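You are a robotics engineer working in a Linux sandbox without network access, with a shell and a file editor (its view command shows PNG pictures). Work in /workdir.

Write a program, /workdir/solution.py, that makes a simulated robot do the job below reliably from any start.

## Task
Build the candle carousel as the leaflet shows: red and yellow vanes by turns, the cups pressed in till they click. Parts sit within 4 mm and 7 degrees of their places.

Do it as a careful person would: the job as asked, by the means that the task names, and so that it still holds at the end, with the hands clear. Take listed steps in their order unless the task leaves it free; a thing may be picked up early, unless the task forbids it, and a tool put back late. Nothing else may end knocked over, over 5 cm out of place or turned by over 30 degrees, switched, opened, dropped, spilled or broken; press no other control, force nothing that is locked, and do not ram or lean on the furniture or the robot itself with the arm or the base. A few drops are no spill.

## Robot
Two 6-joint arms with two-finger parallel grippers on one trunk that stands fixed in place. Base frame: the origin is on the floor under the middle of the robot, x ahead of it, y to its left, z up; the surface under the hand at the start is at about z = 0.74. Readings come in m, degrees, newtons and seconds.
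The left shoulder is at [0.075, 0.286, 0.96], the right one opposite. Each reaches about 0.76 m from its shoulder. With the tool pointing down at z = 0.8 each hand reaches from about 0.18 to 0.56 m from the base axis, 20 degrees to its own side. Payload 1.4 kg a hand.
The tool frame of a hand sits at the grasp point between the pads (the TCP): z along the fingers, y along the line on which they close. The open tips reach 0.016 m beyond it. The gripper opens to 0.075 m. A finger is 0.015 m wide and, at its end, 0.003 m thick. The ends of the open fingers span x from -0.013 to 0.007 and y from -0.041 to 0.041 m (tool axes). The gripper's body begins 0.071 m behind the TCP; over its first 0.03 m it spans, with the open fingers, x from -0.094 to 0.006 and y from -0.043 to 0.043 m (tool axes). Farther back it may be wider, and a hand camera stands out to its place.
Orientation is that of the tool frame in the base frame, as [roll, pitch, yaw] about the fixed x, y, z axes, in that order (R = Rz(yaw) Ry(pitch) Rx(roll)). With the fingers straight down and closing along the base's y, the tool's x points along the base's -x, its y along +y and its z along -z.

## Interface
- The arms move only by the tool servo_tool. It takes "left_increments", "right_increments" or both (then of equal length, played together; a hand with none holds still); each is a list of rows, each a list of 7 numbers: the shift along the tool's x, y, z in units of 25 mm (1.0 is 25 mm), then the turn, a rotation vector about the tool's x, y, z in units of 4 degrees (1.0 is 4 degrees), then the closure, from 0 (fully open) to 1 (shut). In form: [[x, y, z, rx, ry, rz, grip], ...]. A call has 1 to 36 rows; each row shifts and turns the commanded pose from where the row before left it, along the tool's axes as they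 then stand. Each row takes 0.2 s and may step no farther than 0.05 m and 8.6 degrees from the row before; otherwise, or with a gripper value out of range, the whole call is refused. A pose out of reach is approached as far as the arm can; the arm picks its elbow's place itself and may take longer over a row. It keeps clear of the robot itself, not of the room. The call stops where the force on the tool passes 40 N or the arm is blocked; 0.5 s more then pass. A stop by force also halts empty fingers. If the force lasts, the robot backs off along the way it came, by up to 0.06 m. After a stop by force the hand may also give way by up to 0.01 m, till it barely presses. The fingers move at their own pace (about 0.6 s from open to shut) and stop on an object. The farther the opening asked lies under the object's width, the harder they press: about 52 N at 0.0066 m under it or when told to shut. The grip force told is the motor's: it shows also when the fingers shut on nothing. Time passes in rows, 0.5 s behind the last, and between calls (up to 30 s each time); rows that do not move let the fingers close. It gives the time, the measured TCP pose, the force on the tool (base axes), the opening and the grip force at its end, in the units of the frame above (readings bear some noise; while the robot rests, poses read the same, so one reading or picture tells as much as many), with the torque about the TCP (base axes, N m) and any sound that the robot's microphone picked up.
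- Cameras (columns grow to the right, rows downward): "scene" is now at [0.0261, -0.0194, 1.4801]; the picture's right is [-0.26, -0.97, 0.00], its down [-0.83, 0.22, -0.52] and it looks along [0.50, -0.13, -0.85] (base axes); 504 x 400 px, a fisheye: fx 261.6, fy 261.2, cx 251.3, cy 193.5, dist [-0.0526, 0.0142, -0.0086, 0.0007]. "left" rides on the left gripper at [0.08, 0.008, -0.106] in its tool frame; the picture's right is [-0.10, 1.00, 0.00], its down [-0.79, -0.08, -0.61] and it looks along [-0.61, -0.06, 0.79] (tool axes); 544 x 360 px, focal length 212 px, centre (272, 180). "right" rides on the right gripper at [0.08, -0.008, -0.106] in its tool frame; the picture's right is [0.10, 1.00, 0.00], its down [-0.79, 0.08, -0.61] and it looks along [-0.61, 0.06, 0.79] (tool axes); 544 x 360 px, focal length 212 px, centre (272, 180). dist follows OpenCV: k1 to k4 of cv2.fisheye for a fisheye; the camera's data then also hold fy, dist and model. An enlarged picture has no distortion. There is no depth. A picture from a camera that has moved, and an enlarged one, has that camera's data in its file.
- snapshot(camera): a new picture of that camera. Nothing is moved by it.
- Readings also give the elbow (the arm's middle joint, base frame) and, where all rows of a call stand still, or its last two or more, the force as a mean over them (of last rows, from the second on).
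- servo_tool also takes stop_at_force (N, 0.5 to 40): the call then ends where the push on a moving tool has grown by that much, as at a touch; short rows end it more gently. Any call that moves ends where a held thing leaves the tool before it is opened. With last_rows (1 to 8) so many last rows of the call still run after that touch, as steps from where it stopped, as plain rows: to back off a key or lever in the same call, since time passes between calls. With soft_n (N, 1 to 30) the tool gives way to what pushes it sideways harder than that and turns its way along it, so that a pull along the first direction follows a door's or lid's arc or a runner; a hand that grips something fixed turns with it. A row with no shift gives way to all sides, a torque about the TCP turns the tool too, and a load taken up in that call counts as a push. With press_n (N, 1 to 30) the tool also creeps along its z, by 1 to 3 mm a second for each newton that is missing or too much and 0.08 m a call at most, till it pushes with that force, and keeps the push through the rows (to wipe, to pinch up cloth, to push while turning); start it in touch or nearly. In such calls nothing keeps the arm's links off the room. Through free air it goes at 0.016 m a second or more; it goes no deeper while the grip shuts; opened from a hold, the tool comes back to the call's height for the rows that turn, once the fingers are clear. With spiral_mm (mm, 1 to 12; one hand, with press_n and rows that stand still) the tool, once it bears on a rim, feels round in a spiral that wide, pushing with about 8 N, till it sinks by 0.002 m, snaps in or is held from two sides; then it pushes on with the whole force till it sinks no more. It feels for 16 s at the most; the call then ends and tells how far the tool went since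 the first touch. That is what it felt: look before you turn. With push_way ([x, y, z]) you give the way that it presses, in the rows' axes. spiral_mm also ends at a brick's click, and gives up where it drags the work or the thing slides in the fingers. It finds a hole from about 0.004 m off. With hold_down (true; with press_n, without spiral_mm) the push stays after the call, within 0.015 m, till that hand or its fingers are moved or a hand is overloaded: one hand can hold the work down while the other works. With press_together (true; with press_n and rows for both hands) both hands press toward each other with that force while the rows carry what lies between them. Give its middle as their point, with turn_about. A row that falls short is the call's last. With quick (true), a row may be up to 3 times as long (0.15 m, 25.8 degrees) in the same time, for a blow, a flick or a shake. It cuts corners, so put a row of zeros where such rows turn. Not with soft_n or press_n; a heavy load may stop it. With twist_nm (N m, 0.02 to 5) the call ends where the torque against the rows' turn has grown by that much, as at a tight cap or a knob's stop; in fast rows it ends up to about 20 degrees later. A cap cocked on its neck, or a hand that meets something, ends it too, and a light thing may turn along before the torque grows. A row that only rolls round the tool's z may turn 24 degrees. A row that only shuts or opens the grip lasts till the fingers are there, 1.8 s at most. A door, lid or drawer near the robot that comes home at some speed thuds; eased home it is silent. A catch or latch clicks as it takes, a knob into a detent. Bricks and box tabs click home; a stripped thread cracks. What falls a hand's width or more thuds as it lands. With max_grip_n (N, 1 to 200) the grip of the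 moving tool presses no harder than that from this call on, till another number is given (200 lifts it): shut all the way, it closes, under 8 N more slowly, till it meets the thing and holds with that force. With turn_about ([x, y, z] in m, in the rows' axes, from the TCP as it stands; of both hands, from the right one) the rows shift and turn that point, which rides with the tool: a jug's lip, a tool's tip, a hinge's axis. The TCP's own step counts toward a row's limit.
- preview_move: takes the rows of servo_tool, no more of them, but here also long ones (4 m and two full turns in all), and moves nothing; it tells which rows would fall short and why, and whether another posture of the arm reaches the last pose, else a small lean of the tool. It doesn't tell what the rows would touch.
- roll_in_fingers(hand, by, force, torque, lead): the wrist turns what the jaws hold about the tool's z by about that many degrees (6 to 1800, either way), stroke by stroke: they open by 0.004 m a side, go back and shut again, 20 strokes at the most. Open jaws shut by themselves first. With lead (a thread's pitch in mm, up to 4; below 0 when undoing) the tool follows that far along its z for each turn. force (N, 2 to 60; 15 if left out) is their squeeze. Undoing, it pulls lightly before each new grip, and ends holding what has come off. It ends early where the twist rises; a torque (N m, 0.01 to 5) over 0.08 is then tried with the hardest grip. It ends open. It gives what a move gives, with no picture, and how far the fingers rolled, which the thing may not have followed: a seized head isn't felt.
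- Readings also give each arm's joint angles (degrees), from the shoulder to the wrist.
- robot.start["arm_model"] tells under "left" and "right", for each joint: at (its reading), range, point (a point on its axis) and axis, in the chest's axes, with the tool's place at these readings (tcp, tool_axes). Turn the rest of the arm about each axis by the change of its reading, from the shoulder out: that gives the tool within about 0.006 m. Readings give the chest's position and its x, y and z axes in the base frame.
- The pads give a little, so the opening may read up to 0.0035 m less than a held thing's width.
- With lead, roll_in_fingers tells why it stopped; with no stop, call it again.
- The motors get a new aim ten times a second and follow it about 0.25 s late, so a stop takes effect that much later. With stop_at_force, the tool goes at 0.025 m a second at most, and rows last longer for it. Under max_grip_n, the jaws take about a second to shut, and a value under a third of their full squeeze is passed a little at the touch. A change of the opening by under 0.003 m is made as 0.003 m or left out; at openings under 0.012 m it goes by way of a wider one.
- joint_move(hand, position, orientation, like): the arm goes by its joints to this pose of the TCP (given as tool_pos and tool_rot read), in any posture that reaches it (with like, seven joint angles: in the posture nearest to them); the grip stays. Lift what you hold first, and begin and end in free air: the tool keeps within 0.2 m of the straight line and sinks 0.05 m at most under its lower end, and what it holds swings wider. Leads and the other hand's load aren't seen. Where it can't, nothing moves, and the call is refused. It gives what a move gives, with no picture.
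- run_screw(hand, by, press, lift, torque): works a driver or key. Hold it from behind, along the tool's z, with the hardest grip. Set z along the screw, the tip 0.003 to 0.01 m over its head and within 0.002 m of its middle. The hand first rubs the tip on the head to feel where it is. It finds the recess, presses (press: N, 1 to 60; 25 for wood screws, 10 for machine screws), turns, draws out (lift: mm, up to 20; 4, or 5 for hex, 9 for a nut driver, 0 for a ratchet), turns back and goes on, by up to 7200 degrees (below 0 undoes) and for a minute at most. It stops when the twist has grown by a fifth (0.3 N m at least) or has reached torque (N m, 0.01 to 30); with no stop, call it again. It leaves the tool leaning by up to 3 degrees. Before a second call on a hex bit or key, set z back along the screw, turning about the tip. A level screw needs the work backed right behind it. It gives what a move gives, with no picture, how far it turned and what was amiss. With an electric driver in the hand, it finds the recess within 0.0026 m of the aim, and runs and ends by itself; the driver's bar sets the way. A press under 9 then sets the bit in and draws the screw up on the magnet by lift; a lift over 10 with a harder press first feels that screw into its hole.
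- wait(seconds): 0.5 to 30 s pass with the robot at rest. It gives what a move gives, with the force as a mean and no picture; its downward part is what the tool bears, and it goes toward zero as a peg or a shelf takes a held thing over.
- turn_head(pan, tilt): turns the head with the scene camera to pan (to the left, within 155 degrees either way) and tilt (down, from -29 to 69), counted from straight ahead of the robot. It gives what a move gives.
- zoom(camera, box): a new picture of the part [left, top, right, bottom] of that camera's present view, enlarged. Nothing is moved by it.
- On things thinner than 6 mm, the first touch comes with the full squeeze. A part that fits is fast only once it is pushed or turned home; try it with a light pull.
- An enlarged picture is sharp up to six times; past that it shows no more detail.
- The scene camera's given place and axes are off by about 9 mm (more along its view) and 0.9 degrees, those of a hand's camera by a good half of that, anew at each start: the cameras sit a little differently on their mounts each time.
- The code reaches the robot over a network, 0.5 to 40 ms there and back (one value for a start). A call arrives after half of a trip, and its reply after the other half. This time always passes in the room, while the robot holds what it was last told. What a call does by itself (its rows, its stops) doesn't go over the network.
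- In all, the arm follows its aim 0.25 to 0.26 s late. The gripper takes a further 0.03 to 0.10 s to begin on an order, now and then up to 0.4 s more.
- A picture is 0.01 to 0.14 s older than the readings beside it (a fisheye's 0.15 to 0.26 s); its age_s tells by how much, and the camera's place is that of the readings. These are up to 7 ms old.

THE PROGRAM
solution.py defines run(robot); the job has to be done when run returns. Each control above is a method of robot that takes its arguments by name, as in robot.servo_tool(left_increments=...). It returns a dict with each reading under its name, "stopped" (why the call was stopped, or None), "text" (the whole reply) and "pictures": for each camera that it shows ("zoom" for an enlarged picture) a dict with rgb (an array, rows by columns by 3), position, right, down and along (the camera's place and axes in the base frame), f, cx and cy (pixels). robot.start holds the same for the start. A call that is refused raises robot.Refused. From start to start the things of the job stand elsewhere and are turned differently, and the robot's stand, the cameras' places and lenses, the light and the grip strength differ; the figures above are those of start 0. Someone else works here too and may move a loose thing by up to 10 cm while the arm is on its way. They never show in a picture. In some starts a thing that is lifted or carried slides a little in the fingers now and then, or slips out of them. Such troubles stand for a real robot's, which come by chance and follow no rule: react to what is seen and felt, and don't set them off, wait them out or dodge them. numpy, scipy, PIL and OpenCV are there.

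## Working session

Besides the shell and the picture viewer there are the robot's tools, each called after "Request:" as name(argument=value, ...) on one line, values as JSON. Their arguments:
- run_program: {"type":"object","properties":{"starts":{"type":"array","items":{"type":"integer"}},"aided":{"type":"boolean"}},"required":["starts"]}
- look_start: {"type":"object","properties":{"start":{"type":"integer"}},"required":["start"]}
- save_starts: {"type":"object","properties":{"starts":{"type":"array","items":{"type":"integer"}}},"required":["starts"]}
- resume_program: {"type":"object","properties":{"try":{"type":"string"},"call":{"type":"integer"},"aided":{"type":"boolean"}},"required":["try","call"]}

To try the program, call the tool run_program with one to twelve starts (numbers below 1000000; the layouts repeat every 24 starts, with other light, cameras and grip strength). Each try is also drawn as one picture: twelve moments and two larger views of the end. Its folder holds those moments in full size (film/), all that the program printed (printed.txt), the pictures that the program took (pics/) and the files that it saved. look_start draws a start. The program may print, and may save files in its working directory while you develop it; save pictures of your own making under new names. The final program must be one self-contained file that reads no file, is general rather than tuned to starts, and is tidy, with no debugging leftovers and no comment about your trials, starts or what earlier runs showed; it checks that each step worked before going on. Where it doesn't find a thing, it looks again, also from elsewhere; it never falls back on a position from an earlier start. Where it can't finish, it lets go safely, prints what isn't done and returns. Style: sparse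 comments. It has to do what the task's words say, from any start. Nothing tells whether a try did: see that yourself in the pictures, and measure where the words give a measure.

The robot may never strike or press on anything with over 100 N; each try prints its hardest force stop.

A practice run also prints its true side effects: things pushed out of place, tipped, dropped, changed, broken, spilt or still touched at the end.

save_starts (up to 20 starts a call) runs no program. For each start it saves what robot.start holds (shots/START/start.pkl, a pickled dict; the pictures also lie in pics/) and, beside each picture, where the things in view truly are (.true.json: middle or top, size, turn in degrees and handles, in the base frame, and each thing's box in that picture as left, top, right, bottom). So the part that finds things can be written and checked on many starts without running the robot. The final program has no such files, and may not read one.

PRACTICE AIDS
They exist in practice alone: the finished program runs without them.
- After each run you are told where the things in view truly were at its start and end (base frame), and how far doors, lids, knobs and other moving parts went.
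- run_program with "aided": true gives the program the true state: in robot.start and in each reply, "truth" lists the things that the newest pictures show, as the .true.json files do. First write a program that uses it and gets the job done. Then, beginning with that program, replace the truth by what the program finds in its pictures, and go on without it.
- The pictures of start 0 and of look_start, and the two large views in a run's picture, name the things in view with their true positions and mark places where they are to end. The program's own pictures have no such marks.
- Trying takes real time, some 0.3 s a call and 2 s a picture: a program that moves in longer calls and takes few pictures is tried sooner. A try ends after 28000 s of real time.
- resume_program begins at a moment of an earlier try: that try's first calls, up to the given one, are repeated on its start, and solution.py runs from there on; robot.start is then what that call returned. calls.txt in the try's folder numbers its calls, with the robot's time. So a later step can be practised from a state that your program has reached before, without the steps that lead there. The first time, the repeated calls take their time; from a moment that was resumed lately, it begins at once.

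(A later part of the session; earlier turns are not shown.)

```bash
cd /workdir && cat src/j_grips.py
```

```text
# ---------------------------------------------------------------- ways to hold a part

BACK, HOVER = 0.055, 0.02
SPARES = (0.016, 0.009)
CRANK_COST, HANDOVER_COST, STOP_COST = 0.35, 0.7, 0.5
TIP = np.array([0, 0, 0.01])
STEADY_ELBOW = -54  # stretched farther, the arm is apt to jerk
# Where the fingertips push the carousel round: mm from its axis, mm over the part's foot, degrees behind the part.
LEVERS = {"vane": [(73, 15, 30), (93, 15, 28)], "pumpkin": [(48, 30, 48)]}
# Ways to turn a lying vane: the point that is pushed and the one it turns about, heights of the fingertips in mm,
# the sense (1 where the fingers come against an overhang, not up a slope) and a cost.
SLEWS = [((8, 0, 20), (80, 0, 27), (10, 14, 18), 1, 0.0), ((85, 0, 27), (3, 0, 8), (10, 14), 1, 0.3),
         ((6, 0, 20), (80, 0, 27), (9, 12.5), -1, 0.6), ((98, 0, 27), (3, 0, 8), (10, 11), 1, 0.8)]


def pinch(point, closing, pointing, depth):
    """The part's pose in the tool frame when the pads meet it at the point, `depth` mm beyond the TCP."""
    R = np.array([cross(closing, pointing), closing, pointing]).T
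    return inv(frame((np.array(point) - depth * np.array(pointing)) * MM, R))


def fan(first, second, degrees):
    return [np.cos(a) * np.array(first) + np.sin(a) * np.array(second) for a in np.radians(degrees)]


def round_pinches(spots, leans=range(0, 181, 10), rolls=(0, 180), depths=(2, 9)):
    return [(pinch((0, 0, z), closing, way, depth), 2 * r, cost + 0.02 * depth + 1.2 * abs(closing[2]))
            for z, r, cost in spots for way in fan(-UP, (1, 0, 0), leans)
            for closing in fan((0, 1, 0), cross(way, (0, 1, 0)), rolls) for depth in depths]


def vane_pinches(far):
    x, y, z = LEAF[:3, :3].T
    on_leaf, circuit = (lambda *p: apply(LEAF, np.array(p) * MM) / MM), range(0, 360, 10)
    across, in_stem = (0, 1, 0), fan((1, 0, 0), UP, circuit)
    spots = [((4, 0, 24), across, in_stem, 4.8, (6, 11), 0.0), ((14, 0, 24), across, in_stem, 4.8, (6, 11), 0.0),
             ((8, 0, 27), across, in_stem, 4.8, (11,), 0.3),
             ((15, 0, 22.5), UP, fan((1, 0, 0), across, circuit), 16.7, (11, 12.5), 0.5),
             (on_leaf(28, 0, 0), z, fan(x, y, circuit), 1.5, (3, 10), 0.0),
             (on_leaf(46, 0, 0), z, fan(x, y, circuit), 1.5, (3, 10), 0.1),
             (on_leaf(64, 0, 0), z, fan(x, y, circuit), 1.5, (3,), 0.3)]
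    if far:
        spots += [(on_leaf(at, aside * side, 0), z, fan(-side * y, x, range(-75, 61, 5)), 1.5, (11,), 0.3)
                  for at, aside in ((45, 17), (64, 11)) for side in (1, -1)]
    return [(pinch(point, side * np.array(closing), way, depth), width, cost + 0.02 * depth)
            for point, closing, ways, width, depths, cost in spots for way in ways for side in (1, -1) for depth in depths]


def touches_pads_alone(shape, hold, width):
    P, (balls, radii) = apply(hold, shape.skin(0.0025)), hand_balls(0.0, "left")
    palm = slice(2 * len(FINGER_BALLS), None)
    ajar = fingers(min(width + SPARES[1], FULL_OPENING), True)
    return (fingers(width, True).distance(P).min() > -0.2 * MM
            and (shape.distance(apply(inv(hold), balls[palm])) - radii[palm]).min() > 0.012
            and ajar.distance(P + np.array([0, 0.008, 0.016, 0.03])[:, None, None] * UP).min() > 0.0025)


def spins_of(kind):
    """The turns about a part's axis that make no difference to a grip."""
    return turns(2, np.arange(0, 360, 360 if kind.family == "vane" else 10))


class Grips:
    """Ways to hold a kind of part; in the fingers it may turn out to lie askew by `flare` radians."""

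    def __init__(self, kind, pinches, flare=0.05):
        self.holds, self.widths, self.costs = (np.array(x) for x in zip(*pinches))
        self.spins, self.flare = spins_of(kind), flare


@functools.lru_cache(None)
def grips_of(kind, far):
    """With `far`, also the less sure grips that reach a little farther."""
    spots = {"turntable": [(50, 10.4, 0), (72, 10.4, 0), (120, 10.2, 0.4)], "pumpkin": [(27, 16.3, 0)],
             "cup": [(28, 12, 0), (13.6, 19, 0.6)], "candle": [(62, 8, 0), (42, 8, 0.1), (20, 8, 0.3)],
             "hub": [(28, 10.9, 0), (11, 29, 0.2)]}.get(kind.name)
    pinches = round_pinches(spots) if spots else vane_pinches(far)
    if far and spots:
        pinches += round_pinches(spots, range(5, 180, 10), depths=(11,))
    if far and kind.name == "pumpkin":
        pinches += round_pinches([(27.5, 16.3, 0)], range(55, 71, 5), (-45, -30, 30, 45, 135, 150, 210, 225), (6, 10))
    return Grips(kind, [(hold, width * MM, cost) for hold, width, cost in pinches
                        if touches_pads_alone(kind.shape, hold, width * MM)])


class Stance:
    """An arm's tool pose with a part held as `hold`; `opening` is how wide the fingers go to take it or let go,
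    and `crank` how far the carousel has to be turned first."""

    def __init__(self, cost, arm, tool, hold, width, opening, grip=None, target=None):
        self.cost, self.arm, self.tool, self.hold, self.width, self.opening = cost, arm, tool, hold, width, opening
        self.grip, self.target, self.crank = grip, target, 0


def like_failures(arm, tools):
    """How many of the poses at which this arm had trouble each tool pose resembles."""
    return sum((np.linalg.norm(tools[:, :3, 3] - T[:3, 3], axis=1) < 0.02)
               & (np.linalg.norm(tools[:, :3, :3] - T[:3, :3], axis=(1, 2)) < 0.45) for T in arm.failures)


def stance_costs(arm, tools, widths, rise, skip, flare, spares=SPARES):
    """What it costs to come to each tool pose along the fingers, and to go up from it by `rise`; and the opening."""
    ways = np.stack([tools, tools @ shift(z=-0.4 * BACK), tools @ shift(z=-BACK), tools, shift(z=0.5 * rise) @ tools,
                     shift(z=rise) @ tools, shift(z=-0.004) @ tools])
    q = arm.model.joints_for(ways)
    room = arm.model.room(q).min(0)
    costs, openings = np.full(len(tools), np.inf), np.zeros(len(tools))
    for n, spare in enumerate(spares):
        live = np.nonzero((room > 3) & (costs > 0.9))[0]
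        wide, clear = np.minimum(widths + spare, FULL_OPENING), np.full(len(tools), FAR)
        for k in range(6):
            if len(live):
                found = arm.clearance(q[k, live], (wide if k < 3 else widths)[live], None, skip[k > 2], False, flare)
                clear[live] = np.minimum(clear[live], found)
                live = live[found > 0.5 * MM]
        cost = 0.004 / (clear[live] + 2 * MM) + 5 / room[live] + 0.4 * n
        better = live[cost < costs[live]]
        costs[live], openings[better] = np.minimum(costs[live], cost), wide[better]
    return costs + 0.5 * like_failures(arm, tools) + 0.1 * np.fmax(STEADY_ELBOW + 2 - q[0, :, 2], 0), openings


def best_per_grip(arm, tools, grips, judge, most=900):
    """Of the tool poses given for each grip, the cheapest: (grip, which pose, cost, opening)."""
    room = arm.model.room(arm.model.joints_for(tools))
    rank = np.argsort(np.argsort(-room, axis=1), axis=1)
    i, j = np.nonzero(room > 3)
    order = np.argsort(rank[i, j] % 3 * 100 + rank[i, j], kind="stable")[:most]
    i, j = i[order], j[order]
    if not len(i):
        return []
    costs, openings = judge(tools[i, j], grips.widths[i], j)
    found = {i[k]: (i[k], j[k], costs[k] + grips.costs[i[k]], openings[k]) for k in np.argsort(-costs) if np.isfinite(costs[k])}
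    return sorted(found.values(), key=lambda f: f[2])


ASKEW = np.array([shift(z=0.008) @ turn((np.cos(a), 0, np.sin(a)), degrees) @ shift(z=-0.008)
                  for degrees in (11, 22) for a in np.arange(8) * np.pi / 4])


def takes(arm, thing, grips):
    """Stances that take the thing; a vane that lies loose may be met askew, since the fingers turn it square."""
    rise = 0.03
    square = thing.pose @ grips.spins @ np.linalg.inv(grips.holds)[:, None]
    found = [Stance(cost, arm, square[i, j], inv(square[i, j]) @ thing.pose, grips.widths[i], opening, i, thing)
             for i, j, cost, opening in best_per_grip(
                 arm, square, grips, lambda tools, widths, _: stance_costs(arm, tools, widths, rise, [[thing]] * 2, 0.015))]
    if thing.kind.family == "vane" and not thing.holder and not any(s.cost < 1.2 for s in found):
        def judge(tools, widths, j):
            costs, openings = stance_costs(arm, tools, widths, rise, [[], [thing]], 0.015, (0.02, 0.028, 0.014))
            return costs + 0.4 * (1 + j // 8), openings

        found += [Stance(cost, arm, square[i, 0] @ ASKEW[j], grips.holds[i], grips.widths[i], opening, i, thing)
                  for i, j, cost, opening in best_per_grip(arm, square @ ASKEW, grips, judge, 2000)]
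    return found


def starts_for(cell, things):
    """The grips that are called for, and the stances that take one of the things; at need a fingertip may brush the table."""
    for far, lift in ((False, 0.0), (True, 0.0), (True, 0.003)):
        grips, starts = grips_of(things[0].kind, far), []
        for thing in things:
            with cell.supposing(thing, shift(z=lift) @ thing.pose):
                starts += [stance for arm in cell.arms for stance in takes(arm, thing, grips)]
        for stance in starts:
            stance.tool = shift(z=-lift) @ stance.tool
        if starts:
            break
    return grips, starts


def puts(arm, thing, grips, sockets):
    """Stances that fit the thing into one of the sockets; best where the arm has reach to spare, where its camera sees
    both peg and hole, and where it is stiff enough to press a cup in."""
    seats = np.array([s.pose() @ spin for s in sockets for spin in grips.spins])
    tools = seats @ np.linalg.inv(grips.holds)[:, None]

    def judge(tried, widths, j):
        costs, openings = stance_costs(arm, tried, widths, sockets[0].depth + HOVER, [[thing]] * 2, grips.flare)
        costs = costs + np.clip(1 - arm.model.room(arm.model.joints_for(shift(0.012, 0, -0.004) @ tried)) / 8, 0, 1.5)
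        rise = np.degrees(np.arcsin(unit((tried @ arm.mount)[:, :3, 3] - seats[j, :3, 3] - sockets[0].depth * UP)[:, 2]))
        if thing.name == "cup":
            bent = np.linalg.norm(arm.give(-20 * UP, arm.model.joints_for(tried), seats[j, :3, 3]), axis=-1)
            costs = costs + 0.1 * np.maximum(bent - 11, 0)
        return costs + 0.012 * np.maximum(np.abs(rise - 22) - 12, 0), openings

    return [Stance(cost, arm, tools[i, j], grips.holds[i], grips.widths[i], opening, i, sockets[j // len(grips.spins)])
            for i, j, cost, opening in best_per_grip(arm, tools, grips, judge, 1500)]


@functools.lru_cache(None)
def meeting_places(arm):
    """Tool poses in the free room between the arms, at which this one is well within its limits."""
    random = np.random.default_rng(0)
    T = np.tile(np.eye(4), (60000, 1, 1))
    T[:, :3, :3] = Rotation.from_quat(random.normal(size=(len(T), 4))).as_matrix()
    T[:, :3, 3] = random.uniform([0.25, -0.18, 0.86], [0.48, 0.18, 1.14], (len(T), 3))
    T = T[arm.model.room(arm.model.joints_for(T)) > 14]
    return T[arm.model.room(arm.model.joints_for(T @ shift(z=-BACK))) > 6][:5000]


def hands_apart(giver, taker, across, widths):
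    """The least gap between the hands while the taker, at `across` in the giver's frame, comes and the giver goes."""
    (mine, my_radii), (its, its_radii) = (hand_balls(np.array([w, w + SPARES[0]]), arm.hand)
                                          for arm, w in zip((giver, taker), widths))
    least = FAR
    for wide, back in ((0, 0), (1, 0), (1, 0.012), (1, 0.03), (1, BACK)):
        for a, b in ((mine[0], its[wide] - back * UP), (mine[wide] - back * UP, its[0])):
            least = min(least, (cdist(a, apply(across, b)) - my_radii[:, None] - its_radii).min())
            if least < 0.004:
                return least
    return least


def meet(thing, given, taken):
    """The cheapest place to hand the thing over, from the grip of one stance to that of the other: a stance for each."""
    giver, taker, best = given.arm, taken.arm, None
    for spin in spins_of(thing.kind)[::3]:
        across = given.hold @ spin @ inv(taken.hold)
        apart = hands_apart(giver, taker, across, (given.width, taken.width))
        if apart < 0.004:
            continue
        places = meeting_places(giver)
        room = taker.model.room(taker.model.joints_for(places @ across))
        risk = 1.5 * (places[:, 2, 3] - 0.86) + 6 * np.maximum(0.34 - (places @ given.hold)[:, 0, 3], 0)
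        risk = risk + like_failures(giver, places)
        picked = np.argsort(40 * risk - room)[:min(20, int((room > 8).sum()))]
        places, risk = places[picked], risk[picked]
        if not len(places):
            continue
        q = [arm.model.joints_for(np.stack([T, T @ shift(z=-BACK)])) for arm, T in ((giver, places), (taker, places @ across))]
        room = np.minimum(giver.model.room(q[0]), taker.model.room(q[1])).min(0)
        for k in np.nonzero(room > 6)[0]:
            clear = min(giver.clearance(q[0][:, k], given.width, (thing.shape, given.hold), [thing], False).min(),
                        taker.clearance(q[1][:, k], taken.width, None, [thing], False).min())
            cost = 0.003 / apart + 0.004 / max(clear, MM) + 5 / room[k] + 0.5 * risk[k]
            if clear > 0.02 and (best is None or cost < best[0].cost):
                (mine, my_radii), (its, its_radii) = giver.balls(q[0][0, k], given.width), taker.balls(q[1][:, k], taken.width)
                a, b = my_radii > 0.0135, its_radii > 0.0135
                if ball_gaps(its[:, b], its_radii[b], mine[a], my_radii[a]).min() > 0.035:
                    part = places[k] @ given.hold
                    best = [Stance(cost, s.arm, T, inv(T) @ part, s.width, min(s.width + SPARES[0], FULL_OPENING))
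                            for s, T in ((given, places[k]), (taken, places[k] @ across))]
                    break
    return best


class Stroke:
    """A turn of a thing about an upright axis, made by pushing with shut fingertips."""

    def __init__(self, thing, axis, degrees, way=None):
        self.thing, self.axis, self.degrees, self.sense, self.way = thing, axis, degrees, np.sign(degrees), way

    def turn(self, degrees):
        return frame(self.axis) @ turn("z", degrees) @ frame(-self.axis)

    def made(self, cell, degrees):
        return cell.supposing(self.thing, self.turn(degrees) @ self.thing.pose)

    def spot(self, toward, behind, radius, z):
        a = np.radians(heading(toward - self.axis) - self.sense * behind)
        return np.array([self.axis[0] + radius * np.cos(a), self.axis[1] + radius * np.sin(a), z])

    def arc(self, tools, degrees):
        """The tool poses with their tips carried round the axis."""
        tips, tools = (tools @ frame(TIP))[..., :3, 3], tools.copy()
        tools[..., :3, 3] += apply(self.turn(degrees), tips) - tips
        return tools

    def play(self, cell, arm, tool, lever, degrees):
        """By how many degrees the fingers trail the lever once both have gone so far; None if they'd pass it."""
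        balls, radii = hand_balls(0.0, arm.hand)
        tools = np.array([self.arc(tool, degrees + self.sense * a) for a in range(45)])
        with self.made(cell, degrees):
            gaps = (lever.shape.distance(carry(inv(lever.pose) @ tools, balls)) - radii).min(1)
        return self.sense * np.argmax(gaps < 0) if gaps.min() < -MM else None


def best_push(cell, stroke, spots, leans):
    """The stance from which shut fingers best make the stroke, or None; each spot to begin at is given with its lever."""
    degrees, found = stroke.degrees, []
    stations = [(0, BACK), (0, 0.4 * BACK), *((a, 0) for a in np.linspace(0, degrees, 6)), (degrees, 0.4 * BACK), (degrees, BACK)]
    for arm in [arm for arm in cell.arms if spots and not arm.load]:
        facing, (balls, radii) = turn("z", heading(stroke.axis - arm.model.root[:3, 3])), hand_balls(0.0, arm.hand)
        firsts = np.vstack([frame(spot) @ facing @ leans @ frame(-TIP) for _, spot in spots])
        tools = np.array([stroke.arc(firsts, turned) @ shift(z=-back) for turned, back in stations])
        onward = unit(cross(UP, (tools[2:-2] @ frame(TIP))[..., :3, 3] - stroke.axis))
        q = arm.model.joints_for(tools)
        room = np.fmin(arm.model.room(q), q[..., 2] - STEADY_ELBOW + 5).min(0)
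        room[(carry(firsts, balls)[..., 2] - radii).min(1) < TABLE_Z + 3 * MM] = 0
        costs = 5 / np.maximum(room, 1) + np.abs((onward * firsts[:, :3, 2]).sum(-1)).mean(0) + 0.5 * like_failures(arm, firsts)
        live = np.array([i for i in np.argsort(costs) if room[i] > 5][:2 * len(leans)], int)
        clear = np.full(len(costs), FAR)
        for k, (turned, _) in enumerate(stations):
            if len(live):
                with stroke.made(cell, turned):
                    clear[live] = np.minimum(clear[live], arm.clearance(q[k, live], 0.0, mate=False, flare=0.04))
                live = live[clear[live] > 3 * MM]
        found += [(costs[i] + 0.006 / clear[i], arm, firsts[i], spots[i // len(leans)][0]) for i in live]
    for cost, arm, tool, lever in sorted(found, key=lambda f: f[0])[:20]:
        plays = [stroke.play(cell, arm, tool, lever, turned) for turned in (0, degrees / 2, degrees)]
        if None not in plays:
            return Stance(cost, arm, tool, None, 0.0, 0.0, target=(stroke, plays[-1]))
    return None


@functools.lru_cache(None)
def some_leans(count, steepest, rolls_rarity):
    return np.array([leaning(yaw, lean, 130 * roll ** rolls_rarity)
                     for yaw, lean, roll in np.random.default_rng(0).uniform([-45, 0, -1], [45, steepest, 1], (count, 3))])


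def best_crank(cell, family, degrees):
    """A stance that turns the places for that family of parts by so much, by a vane or a pumpkin; or None."""
    stroke = Stroke(cell.named("turntable", "set")[0], cell.base.pose[:3, 3], degrees)
    return best_push(cell, stroke, [(lever, stroke.spot(lever.pose[:3, 3], behind, radius * MM, lever.pose[2, 3] + height * MM))
                                    for lever in cell.named(family, "set") or cell.named("pumpkin", "set")
                                    for radius, height, behind in LEVERS[lever.kind.family]], some_leans(60, 60, 3))


def best_slew(cell, thing):
    """A stance that turns a vane on the table so that it is easier to take, or None."""
    def awkwardness(stroke, degrees):
        with stroke.made(cell, degrees):
            return min([s.cost for s in starts_for(cell, [thing])[1]] + [8])

    skin, found, now = apply(thing.pose, thing.shape.skin(0.008)), [], awkwardness(Stroke(thing, UP, 0), 0)
    for way, degrees in itertools.product(SLEWS, (50, 80, 110, 140)):
        (end, pivot), (heights, sense, extra) = apply(thing.pose, np.array(way[:2]) * MM), way[2:]
        stroke = Stroke(thing, pivot, -degrees * sense * np.sign(thing.pose[2, 1]), way)
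        P = np.array([apply(stroke.turn(a), skin) for a in np.linspace(0, stroke.degrees, 12)])
        room = np.min([t.shape.distance(apply(inv(t.pose), P)).min(-1) for t in cell.things if t is not thing], 0)
        if room.min() > min(room[0] - 0.002, 0.01) and P[..., 0].min() > 0.3 and np.abs(P[..., 1]).max() < 0.59:
            spots = [(thing, stroke.spot(end, behind, np.hypot(*(end - pivot)[:2]), TABLE_Z + height * MM))
                     for behind in (14, 22, 30, 38) for height in heights]
            stance = best_push(cell, stroke, spots, some_leans(700, 68, 1))
            after = np.mean([awkwardness(stroke, share * stroke.degrees) for share in (0.8, 1)]) if stance else now
            note("slew?", end, stroke.degrees, stance and stance.cost, now, after)  #D
            after += extra + 0.8 * cell.misses[way]
            if after < now - 0.3:
                found.append((after + 0.3 * stance.cost + degrees / 500, stance))
    return min(found, key=lambda f: f[0])[1] if found else None


def ends_of(cell, arm, thing, grips, sockets, cranks):
    """For each grip the cheapest stance that fits the thing, with the carousel as it stands or turned."""
    found = puts(arm, thing, grips, sockets)
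    for degrees in cranks:
        with cell.turned(degrees):
            for stance in puts(arm, thing, grips, sockets):
                stance.cost, stance.crank = stance.cost + CRANK_COST * max(cell.strokes - 1, 1) + abs(degrees) / 500, degrees
                found.append(stance)
    return {s.grip: s for s in sorted(found, key=lambda s: -s.cost)}


def free_spots(cell, thing):
    """A few places on the table, apart from each other, with the most room around them."""
    P = np.array([(x, y, TABLE_Z + 0.015) for x in np.arange(0.34, 0.55, 0.02) for y in np.arange(-0.44, 0.45, 0.02)])
    room = np.min([t.shape.distance(apply(inv(t.pose), P)) for t in cell.things if t is not thing], 0)
    worth, spots = np.minimum(room, thing.shape.radius + 0.05) - 0.06 * np.abs(P[:, 1]), []
    for i in np.argsort(-worth):
        if room[i] > thing.shape.radius + 0.005 and all(np.linalg.norm(P[i] - spot) > 0.14 for spot in spots):
            spots.append(P[i])
    return spots[:4]


def resting_poses(cell, thing):
    poses = []
    for spot, (roll, pitch) in itertools.product(free_spots(cell, thing), thing.kind.rests):
        for yaw in range(0, 360, 360 if roll in (0, 180) else 40):
            pose = frame(spot) @ turn("z", yaw) @ turn("y", pitch) @ turn("x", roll) @ frame(-thing.shape.centre)
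            poses.append(lay(cell, thing.shape, pose, spot + UP))
    return poses


def low_stop(cell, arm):
    """A stance with the load and the hand as low over a free spot as they can be."""
    middle = apply(arm.hold, arm.load.shape.centre)
    tools = np.array([frame(spot + height * UP) @ leaning(heading(spot - arm.model.root[:3, 3]), lean, roll) @ frame(-middle)
                      for height in np.arange(-0.005, 0.2, 0.005) for spot in free_spots(cell, arm.load)
                      for lean in (10, 30, 50) for roll in (0, -45, 45)])
    for tool in tools[arm.model.room(arm.model.joints_for(tools)) > 5] if len(tools) else []:
        if arm.clearance(arm.model.joints_for(tool), arm.width + SPARES[0], arm.carried(), mate=False)[0] > 0.001:
            return Stance(0.0, arm, tool, arm.hold, arm.width, arm.width + SPARES[0])
    raise Trouble(f"there is no room to lay the {arm.load.name} down")


def held_grip(arm):
    return Grips(arm.load.kind, [(arm.hold, arm.width, 0.0)], 0.02)


class Route:
    """From a stance that takes a part to one that fits it, by way of a `meeting` of the hands or a `stop` on the table."""

    def __init__(self, cost=np.inf, start=None, end=None, meeting=None, stop=None):
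        self.cost, self.start, self.end, self.meeting, self.stop = cost, start, end, meeting, stop


def by_handover(cell, starts, ends, best):
    if min(s.cost for s in starts) + HANDOVER_COST + 1 > best.cost:
        return best
    pairs = sorted(((s.cost + e.cost + HANDOVER_COST, s, e) for s in starts for e in ends(cell.other(s.arm)).values()),
                   key=lambda p: p[0])
    if len(pairs) > 21:
        pairs = pairs[:20] + [pairs[i] for i in np.unique(np.geomspace(20, len(pairs) - 1, 250).astype(int))]
    for cost, start, end in pairs:
        if cost + 0.55 < best.cost:
            meeting = meet(start.target, start, end)
            if meeting and cost + meeting[0].cost < best.cost:
                best = Route(cost + meeting[0].cost, start, end, meeting=meeting)
    return best


def by_table(cell, grips, starts, ends, best):
    """Lays the part down where it can be taken better; failing that, anywhere."""
    if min(s.cost for s in starts) + STOP_COST + 2 > best.cost:
        return best
    thing = min(starts, key=lambda s: s.cost).target
    for pose in resting_poses(cell, thing):
        with cell.supposing(thing, pose):
            there = {arm: takes(arm, thing, grips) for arm in cell.arms}
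            onward = min([s.cost + ends(arm)[s.grip].cost for arm in cell.arms for s in there[arm] if s.grip in ends(arm)]
                         + [20 + cell.random.random()])
            stops = {(s.arm, s.grip): s for arm in cell.arms
                     for s in reversed(takes(arm, thing, held_grip(arm)) if arm.load is thing else there[arm])}
        for start in starts:
            stop = stops.get((start.arm, start.grip)) if start.target is thing else None
            if stop and start.cost + stop.cost + STOP_COST + onward < best.cost:
                best = Route(start.cost + stop.cost + STOP_COST + onward, start, stop=stop)
    return best


def best_route(cell, things, sockets):
    """The cheapest way to bring one of the things to a socket."""
    thing, grips, cranks = things[0], grips_of(things[0].kind, False), []
    if sockets and thing.kind.family in LEVERS:
        senses = [sense for sense in (1, -1) if best_crank(cell, thing.kind.family, 30 * sense)]
        most = {1: 360, 2: 260}.get(len(sockets), 160) // max(len(senses), 1)
        cranks = [sense * degrees for sense in senses for degrees in range(20, most + 1, 20)]

    @functools.lru_cache(None)
    def ends(arm, as_held=False):
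        return ends_of(cell, arm, thing, held_grip(arm) if as_held else grips, sockets, cranks) if sockets else {}

    starts = [Stance(0.0, arm, arm.pose(), arm.hold, arm.width, None, 0, thing) for arm in cell.arms if arm.load is thing]
    if not starts:
        grips, starts = starts_for(cell, things)
    best = Route()
    for start in sorted(starts, key=lambda s: s.cost):
        end = start.cost + 0.3 < best.cost and ends(start.arm, start.arm.load is thing).get(start.grip)
        if end and start.cost + end.cost < best.cost:
            best = Route(start.cost + end.cost, start, end)
    return by_table(cell, grips, starts, ends, by_handover(cell, starts, ends, best)) if starts else best
```

```bash
cd /workdir && cat src/k_moves.py src/l_job.py
```

```text
# ---------------------------------------------------------------- taking, handing over, fitting

@contextlib.contextmanager
def attempt(*stances):
    """Remembers stances at which there was trouble, so that others are tried next."""
    try:
        yield
    except Trouble:
        for stance in stances:
            stance.arm.failures.append(stance.tool)
        raise


def go(cell, arm, T):
    """Takes the hand to the pose, with the other one out of the way."""
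    cell.park(cell.other(arm))
    arm.travel(arm.model.joints_for(T))


def come_to(arm, tool):
    """From BACK before the pose, puts the open fingers round the part."""
    arm.reach(tool @ shift(z=-0.042), (2, 1.5, 4), tool[:3, :3], 3)
    arm.glide(tool, 0.016)
    arm.reach(tool, (1.2, 1.2, 1.5), tool[:3, :3], 4)
    note("at grasp", gap(tool, arm.pose()) * MD)  #D


def close_on(stance, thing):
    arm = stance.arm
    arm.set_opening(0, max_grip_n=45 if thing.name == "cup" else 25)
    arm.width = stance.width
    note("closed", thing.name, arm.opening / MM, stance.width / MM)  #D
    if not arm.holding():
        raise Trouble(f"the fingers missed the {thing.name}")
    arm.load, arm.hold = thing, stance.hold
    thing.state, thing.parent, thing.socket, thing.holder = "held", None, None, None


def let_go(arm, opening):
    arm.load = None
    arm.set_opening(opening)
    arm.glide(arm.pose() @ shift(z=-BACK), 0.02)


def has_moved(thing, planned):
    moved = gap(thing.pose @ frame(thing.shape.centre), planned @ frame(thing.shape.centre))
    return np.linalg.norm(moved[:3]) > 0.012 or np.linalg.norm(moved[3:]) > np.radians(8)


def draw_out(arm):
    """Lifts the load out of its board with a light pull, rocking it so that its peg doesn't bind; tells whether it came."""
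    start, peg = arm.pose(), frame(apply(arm.load.pose, [0, 0, 7 * MM]))
    risen, rock = 0.0, 1.5
    while risen < 0.018:
        if rock > 7:
            return False
        rocks = [turn((np.cos(a), np.sin(a), 0.6 * np.cos(2 * a)), rock) for a in np.radians(np.arange(0, 720, 40))] + [np.eye(4)]
        poses = [shift(z=risen + z) @ peg @ R @ inv(peg) @ start for z, R in zip(np.linspace(0.002, 0.009, len(rocks)), rocks)]
        q = arm.model.joints_for(np.array([arm.pose()] + poses))
        q = q[np.isfinite(q).all(1)] + arm.q - q[0]
        if arm.follow([q[i:i + 2] for i in range(len(q) - 1)], np.zeros(3)):
            return False
        gain = arm.pose()[2, 3] - start[2, 3] - risen
        risen, rock = risen + gain, rock + (gain < 0.004)
        note("drawn", risen / MM, rock, arm.force)  #D
    arm.glide(shift(z=0.03) @ start, 0.012)
    arm.cell.call("wait", seconds=0.5)
    note("bears", arm.force)  #D
    return arm.force[2] > -3.0


def take(cell, stance):
    arm, thing = stance.arm, stance.target
    arm.asked, planned = stance.opening, thing.pose
    go(cell, arm, stance.tool @ shift(z=-BACK))
    look_closer(cell, arm, thing)
    if thing.kind.family != "vane":
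        thing.pose = frame(thing.pose[:3, 3], swing(planned[:3, 2], thing.pose[:3, 2]) @ planned[:3, :3])
    for socket in free_sockets(cell, thing.kind):
        if thing.name != "cup" and (np.abs(socket.misfit(thing)) < (5, 3.5, 10)).all():
            return socket.receive(thing)
    if has_moved(thing, planned):
        return
    come_to(arm, thing.pose @ inv(planned) @ stance.tool)
    tool, sag, board = arm.pose(), arm.sag.copy(), thing.holder
    close_on(stance, thing)
    if not board:
        arm.glide(shift(z=0.03) @ arm.pose(), 0.012)
    elif not draw_out(arm):
        arm.sag = sag
        for height in (0.008, 0.0):
            arm.follow([arm.leg(shift(z=height) @ tool, np.zeros(3))], np.zeros(3))
        cell.forget(thing)
        let_go(arm, stance.opening)
        raise Trouble(f"the {thing.name} sticks in its board")
    look_at_load(cell, arm)


def hand_over(cell, giving, taking):
    giver, taker, thing = giving.arm, taking.arm, giving.arm.load
    go(cell, giver, giving.tool)
    taker.asked = taking.opening
    taker.travel(taker.model.joints_for(thing.pose @ inv(taking.hold) @ shift(z=-BACK)))
    if observe(cell, [taker, giver], {thing: spread(2.5, 3)}, whole_of(thing))[0] < 0.35:
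        raise Trouble(f"the {thing.name} isn't where it should be in the fingers")
    come_to(taker, thing.pose @ inv(taking.hold))
    close_on(taking, thing)
    let_go(giver, giving.opening)
    cell.park(giver)
    look_at_load(cell, taker)


def lay_down(cell, stance):
    arm, thing = stance.arm, stance.arm.load

    def over_table(height):
        return shift(z=height) @ out_of_table(thing.shape, stance.tool @ arm.hold) @ stance.tool

    go(cell, arm, over_table(0.03))
    look_at_load(cell, arm)
    arm.glide(over_table(0.004), 0.015)
    arm.step(over_table(-0.001), force=np.zeros(3))
    thing.state, thing.look = "loose", None
    let_go(arm, stance.opening)
    cell.forget(thing)
    review(cell)


def push_round(arm, tool, stroke, play):
    come_to(arm, tool)
    way = np.linspace(0, stroke.degrees + play, int(abs(stroke.degrees + play) / 6) + 2)
    stops = [arm.pose()] + [stroke.arc(tool, a) for a in way[1:]]
    why = arm.follow([arm.leg(b, TIP, a) for a, b in zip(stops, stops[1:])])
    stroke.thing.pose = stroke.turn(stroke.degrees) @ stroke.thing.pose
    arm.cell.settle([stroke.thing])
    if why or arm.push() > 8:
        raise Trouble(f"the {stroke.thing.name} doesn't turn")
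    arm.step(stroke.arc(tool, stroke.degrees))
    arm.glide(arm.pose() @ shift(z=-BACK))


def crank(cell, family, degrees):
    """Pushes the carousel round, as far toward that as one stroke goes."""
    for most in (80, 60, 40, 30):
        stance = best_crank(cell, family, np.clip(degrees, -most, most))
        if stance:
            break
    else:
        raise Trouble("the carousel can't be turned")
    note("CRANK", degrees, stance.target[0].degrees, stance.target[1], stance.arm.hand, stance.cost, stance.tool[:3, 3], angle(stance.tool[:3, 2], -UP))  #D
    cell.strokes += 1
    with attempt(stance):
        stance.arm.asked = 0.0
        go(cell, stance.arm, stance.tool @ shift(z=-BACK))
        push_round(stance.arm, stance.tool, *stance.target)
    review(cell)


def slew(cell, stance):
    """Pushes one end of a lying vane round."""
    arm, (stroke, play) = stance.arm, stance.target
    thing, planned = stroke.thing, stroke.thing.pose
    arm.asked = 0.03
    go(cell, arm, stance.tool @ shift(z=-BACK))
    look_closer(cell, arm, thing)
    if has_moved(thing, planned):
        return
    moved = frame(thing.middle() - apply(planned, thing.shape.centre))
    arm.asked, stroke.axis = 0.0, apply(moved, stroke.axis)
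    cell.misses[stroke.way] += 1
    try:
        push_round(arm, moved @ stance.tool, stroke, play)
    finally:
        cell.forget(thing)
    review(cell)
    if any(np.linalg.norm(gap(t.pose, planned)[:3]) < 0.025 and angle(t.pose[:3, 0], planned[:3, 0]) < 25
           for t in cell.named(thing.name, "loose")):
        raise Trouble(f"the {thing.name} doesn't turn")
    cell.misses[stroke.way] -= 1


def above(arm, socket, height):
    """The tool pose at which the load is so high above its seat."""
    seat, part = socket.pose() @ shift(z=height), arm.load.pose
    if arm.load.kind.family != "vane":
        seat = frame(seat[:3, 3], swing(part[:3, 2], seat[:3, 2]) @ part[:3, :3])
    return seat @ inv(arm.hold)


def sight_socket(cell, arm, lookout, socket, looseness=1.0, height=1.5):
    """Finds the load and its socket anew; a socket that the load has lifted since the last look belongs where it stood."""
    thing, parent, stood = arm.load, socket.parent, socket.parent.pose
    focus = np.vstack([whole_of(thing), apply(socket.pose(), box_around([0, 0, socket.depth], [0.05, 0.05, 0.02]))])
    scores = observe(cell, [arm, lookout], {parent: standing(parent, height), thing: in_fingers(arm, looseness)}, focus)
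    if looseness < 1 and parent.pose[2, 3] > stood[2, 3] + 0.004:
        note("LIFTED", gap(parent.pose, stood) * MD)  #D
        parent.pose = stood
        cell.settle([parent])
    note("misfit", *socket.misfit(thing))  #D
    if min(scores) < 0.3:
        raise Trouble(f"the {(thing if scores[0] > scores[1] else parent).name} doesn't show where it should")


def line_up(arm, socket, gap_mm, tolerance):
    """Brings the load's foot so far over the socket's rim; a foot that has dipped in already isn't drawn out again."""
    seated = arm.model.joints_for(above(arm, socket, 0))
    if arm.model.room(seated) < 1 or arm.clearance(seated, arm.width, mate=False)[0] < -MM:
        raise Trouble(f"the {arm.load.name} can't be fitted as it is held")
    for _ in range(6):
        beside, high, _ = socket.misfit(arm.load)
        if (high < socket.depth / MM - 2.5 and beside < 5) or arm.reach(
                above(arm, socket, socket.depth + gap_mm * MM), (tolerance, tolerance, 1.5), tries=1, point=arm.hold[:3, 3]):
            break
    note("over", _, *socket.misfit(arm.load))  #D


def enter(arm, socket):
    """Lowers the load's foot past the rim; if it stays on the rim, rubs it round lightly. Tells whether it went in."""
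    foot, rim = arm.hold[:3, 3], socket.depth / MM

    def inside():
        return socket.misfit(arm.load)[1] < rim - 3.5

    for sunk in (2, 5, 7):
        if not inside() and socket.misfit(arm.load)[1] > rim - sunk:
            arm.step(above(arm, socket, (rim - sunk) * MM), foot, np.zeros(3))
            note("enter", *socket.misfit(arm.load), "F", arm.force)  #D
    for radius in (0.9, 1.8):
        if not inside():
            middle = above(arm, socket, (socket.misfit(arm.load)[1] - 0.5) * MM)
            stops = [arm.pose()] + [shift(*xy) @ middle for xy in circle(0, 0, radius * MM, 5)[[0, 2, 4, 1, 3]]] + [middle]
            arm.follow([arm.leg(b, foot, a) for a, b in zip(stops, stops[1:])], -2 * UP)
            note("rubbed", *socket.misfit(arm.load), "F", arm.force)  #D
    return inside()


def lower(arm, socket):
    for left in np.arange(0, socket.misfit(arm.load)[1] - 1, 20)[::-1]:
        arm.step(above(arm, socket, left * MM), arm.hold[:3, 3], np.zeros(3), 14)
    note("down", *socket.misfit(arm.load), "F", arm.force)  #D


def press_in(cell, arm, socket):
    """Pushes a cup harder and harder till it clicks; each push is eased off again within its call."""
    lower(arm, socket)
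    rest, clicks, push = arm.q + arm.sag, cell.clicks, arm.give(-UP)
    for force in (15, 20, 25, 30, 35):
        why = arm.play([rest + newtons * push for newtons in (force, force, force, 7)], 0.016)
        note("bear", force, *socket.misfit(arm.load), "F", arm.force)  #D
        if cell.clicks > clicks or (why and "blocked" not in why):
            break
    arm.play([rest], 0.025)
    arm.ease()
    note("rest", *socket.misfit(arm.load), "F", arm.force)  #D
    if cell.clicks == clicks and socket.misfit(arm.load)[1] < 5:
        raise Trouble("the cup doesn't click")
    return cell.clicks > clicks


def slide_home(cell, arm, lookout, socket):
    """Lowers the load to its seat and sees that it hasn't slid in the fingers instead; tells whether it is home."""
    for _ in range(3):
        lower(arm, socket)
        rest = arm.q + arm.sag
        for force in (3, 6, 10):
            why = arm.play([rest + arm.give(-force * UP)], 0.012)
            note("bear", force, *socket.misfit(arm.load), "F", arm.force)  #D
            if why or socket.misfit(arm.load)[1] < 1:
                break
        arm.ease()
        sight_socket(cell, arm, lookout, socket, 0.6, 0.15)
        beside, high, _ = socket.misfit(arm.load)
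        if not 3.3 < high < socket.depth / MM - 3.5:
            return high < 3.5 and beside < 8
    return high < 4.5


def fit(cell, stance):
    arm, socket, thing = stance.arm, stance.target, stance.arm.load
    go(cell, arm, shift(z=socket.depth + HOVER) @ stance.tool)
    line_up(arm, socket, 14, 2)
    lookout = post_lookout(cell, arm, socket.rim(), [thing, socket.parent])
    sight_socket(cell, arm, lookout, socket)
    for aside in (0, 0, 1.6, -1.6, 3, -3):
        aimed = Socket(socket.parent, socket.seat @ shift(y=aside * MM), socket.depth)
        line_up(arm, aimed, 6, 1.2)
        sight_socket(cell, arm, lookout, aimed, 0.5, 0.8)
        line_up(arm, aimed, 2, 0.6)
        if enter(arm, aimed) and (press_in(cell, arm, aimed) if thing.name == "cup" else slide_home(cell, arm, lookout, aimed)):
            break
        arm.ease()
        arm.glide(shift(z=socket.depth + 0.007 - socket.misfit(thing)[1] * MM) @ arm.pose(), 0.012)
    else:
        raise Trouble(f"the {thing.name} doesn't go into its place")
    socket.receive(thing)
    cell.strokes = 0
    let_go(arm, stance.opening)


# ---------------------------------------------------------------- the job

PATIENCE, AWKWARD = 20, 2.1


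class Impasse(Trouble):
    """A trouble that trying again is unlikely to mend."""


# Besides a step that fails, a fit or a plan may find no answer.
FAULTS = (Trouble, ValueError, IndexError)


def advance(cell, kind):
    """Does the next thing toward fitting a part of that kind."""
    if not cell.named(kind.name, "held"):
        if not free_sockets(cell, kind):
            raise Impasse(f"there is no place for the {kind.name}")
        if not cell.named(kind.name, "loose"):
            look_around(cell, kind)
    for thing in cell.named(kind.name, "loose"):
        thing.pose = out_of_table(thing.shape, thing.pose) @ thing.pose
    things = cell.named(kind.name, "held") or cell.named(kind.name, "loose")
    if not things:
        raise Impasse(f"no {kind.name} is to be seen")
    route = best_route(cell, things, free_sockets(cell, kind))
    if kind.family == "vane" and (not route.start or route.start.cost > AWKWARD):
        for thing in things:
            stance = thing.state == "loose" and not thing.holder and best_slew(cell, thing)
            if stance:
                note("SLEW", thing.middle(), heading(thing.pose[:, 0]), stance.arm.hand, stance.cost, stance.target[0].degrees, stance.target[1], route.start and route.start.cost)  #D
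                with attempt(stance):
                    return slew(cell, stance)
    if not route.start:
        for arm in cell.arms:
            if arm.load:
                return lay_down(cell, low_stop(cell, arm))
        raise Impasse(f"there is no way to bring the {kind.name} to its place")
    start, end = route.start, route.end or route.stop  #D
    note("ROUTE", kind.name, route.cost, things[0].state, start.arm.hand, start.cost, inv(start.hold)[:3, 3] / MM, "meet" if route.meeting else "stop" if route.stop else "", end.arm.hand, end.cost, end.crank, "lean", angle(start.tool[:3, 2], -UP), angle(end.tool[:3, 2], -UP))  #D
    if route.end and route.end.crank:
        crank(cell, kind.family, route.end.crank)
    elif things[0].state == "loose":
        with attempt(route.start):
            take(cell, route.start)
    elif route.meeting:
        with attempt(*route.meeting):
            hand_over(cell, *route.meeting)
    elif route.stop:
        with attempt(route.stop):
            lay_down(cell, route.stop)
    else:
        with attempt(route.end):
            fit(cell, route.end)
        review(cell)


def recover(cell):
    """Backs the hands off, finds out what they still hold, and looks at the table afresh."""
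    for arm in sorted(cell.arms, key=lambda arm: arm.load is not None):
        with contextlib.suppress(*FAULTS):
            if arm.load and not arm.holding():
                cell.forget(arm.load)
                arm.load = None
            if not arm.load and arm.asked < arm.opening - 0.001:
                arm.set_opening(arm.opening + SPARES[1])
            arm.retreat()
        if arm.load:
            try:
                look_at_load(cell, arm)
            except Trouble:
                cell.forget(arm.load)
                arm.load = None
                arm.set_opening(arm.opening + SPARES[1])
    review(cell)


def undone(cell):
    kinds = KINDS.values()
    kinds = [kind for kind in kinds if kind.family not in SKIP]  #D
    return [kind for kind in kinds if len(cell.named(kind.name, "set")) < kind.count]


def empty_hands(cell):
    """Lays down whatever is still held."""
    for arm in cell.arms:
        for _ in range(2):
            with contextlib.suppress(*FAULTS):
                arm.retreat()
                if arm.load:
                    lay_down(cell, best_route(cell, [arm.load], []).stop or low_stop(cell, arm))


def persist(step, cell):
    for chances_left in (2, 1, 0):
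        try:
            return step(cell)
        except FAULTS as trouble:
            print(trouble)
            note("TROUBLE again", trouble)  #D
            if not chances_left:
                raise Trouble("giving up") from trouble


def build(cell):
    """Fits the parts in the leaflet's order; a kind that makes no headway for long is left out."""
    effort = collections.Counter()
    while True:
        tasks = {kind: (kind, len(cell.named(kind.name, "set"))) for kind in KINDS.values()}
        kinds = [t.kind for t in cell.named("", "held")] or [k for k in undone(cell) if effort[tasks[k]] < PATIENCE]
        if not kinds or effort[tasks[kinds[0]]] > PATIENCE:
            return
        task = tasks[kinds[0]]
        effort[task] += 1
        try:
            checkpoint(cell)  #D
            if effort[task] > PATIENCE:
                empty_hands(cell)
            else:
                advance(cell, kinds[0])
        except FAULTS as trouble:
            print(trouble)
            note("TROUBLE", trouble if isinstance(trouble, Trouble) else __import__("traceback").format_exc())  #D
            if isinstance(trouble, Impasse):
                effort[task] = min(effort[task] + 4, PATIENCE)
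            persist(recover, cell)


def finish(cell):
    empty_hands(cell)
    for arm in cell.arms:
        with contextlib.suppress(*FAULTS):
            cell.park(arm)


def get_ready(cell):
    review(cell)
    for arm in cell.arms:
        calibrate(cell, arm)


def run(robot):
    cell = Cell(robot)
    try:
        persist(get_ready, cell)
        build(cell)
    except (Trouble, robot.Refused) as trouble:
        print(trouble)
    finish(cell)
    missing = [f"{kind.count - len(cell.named(kind.name, 'set'))} x {kind.name}" for kind in undone(cell)]
    print("Not fitted: " + ", ".join(missing) if missing else "The carousel is built.")
```

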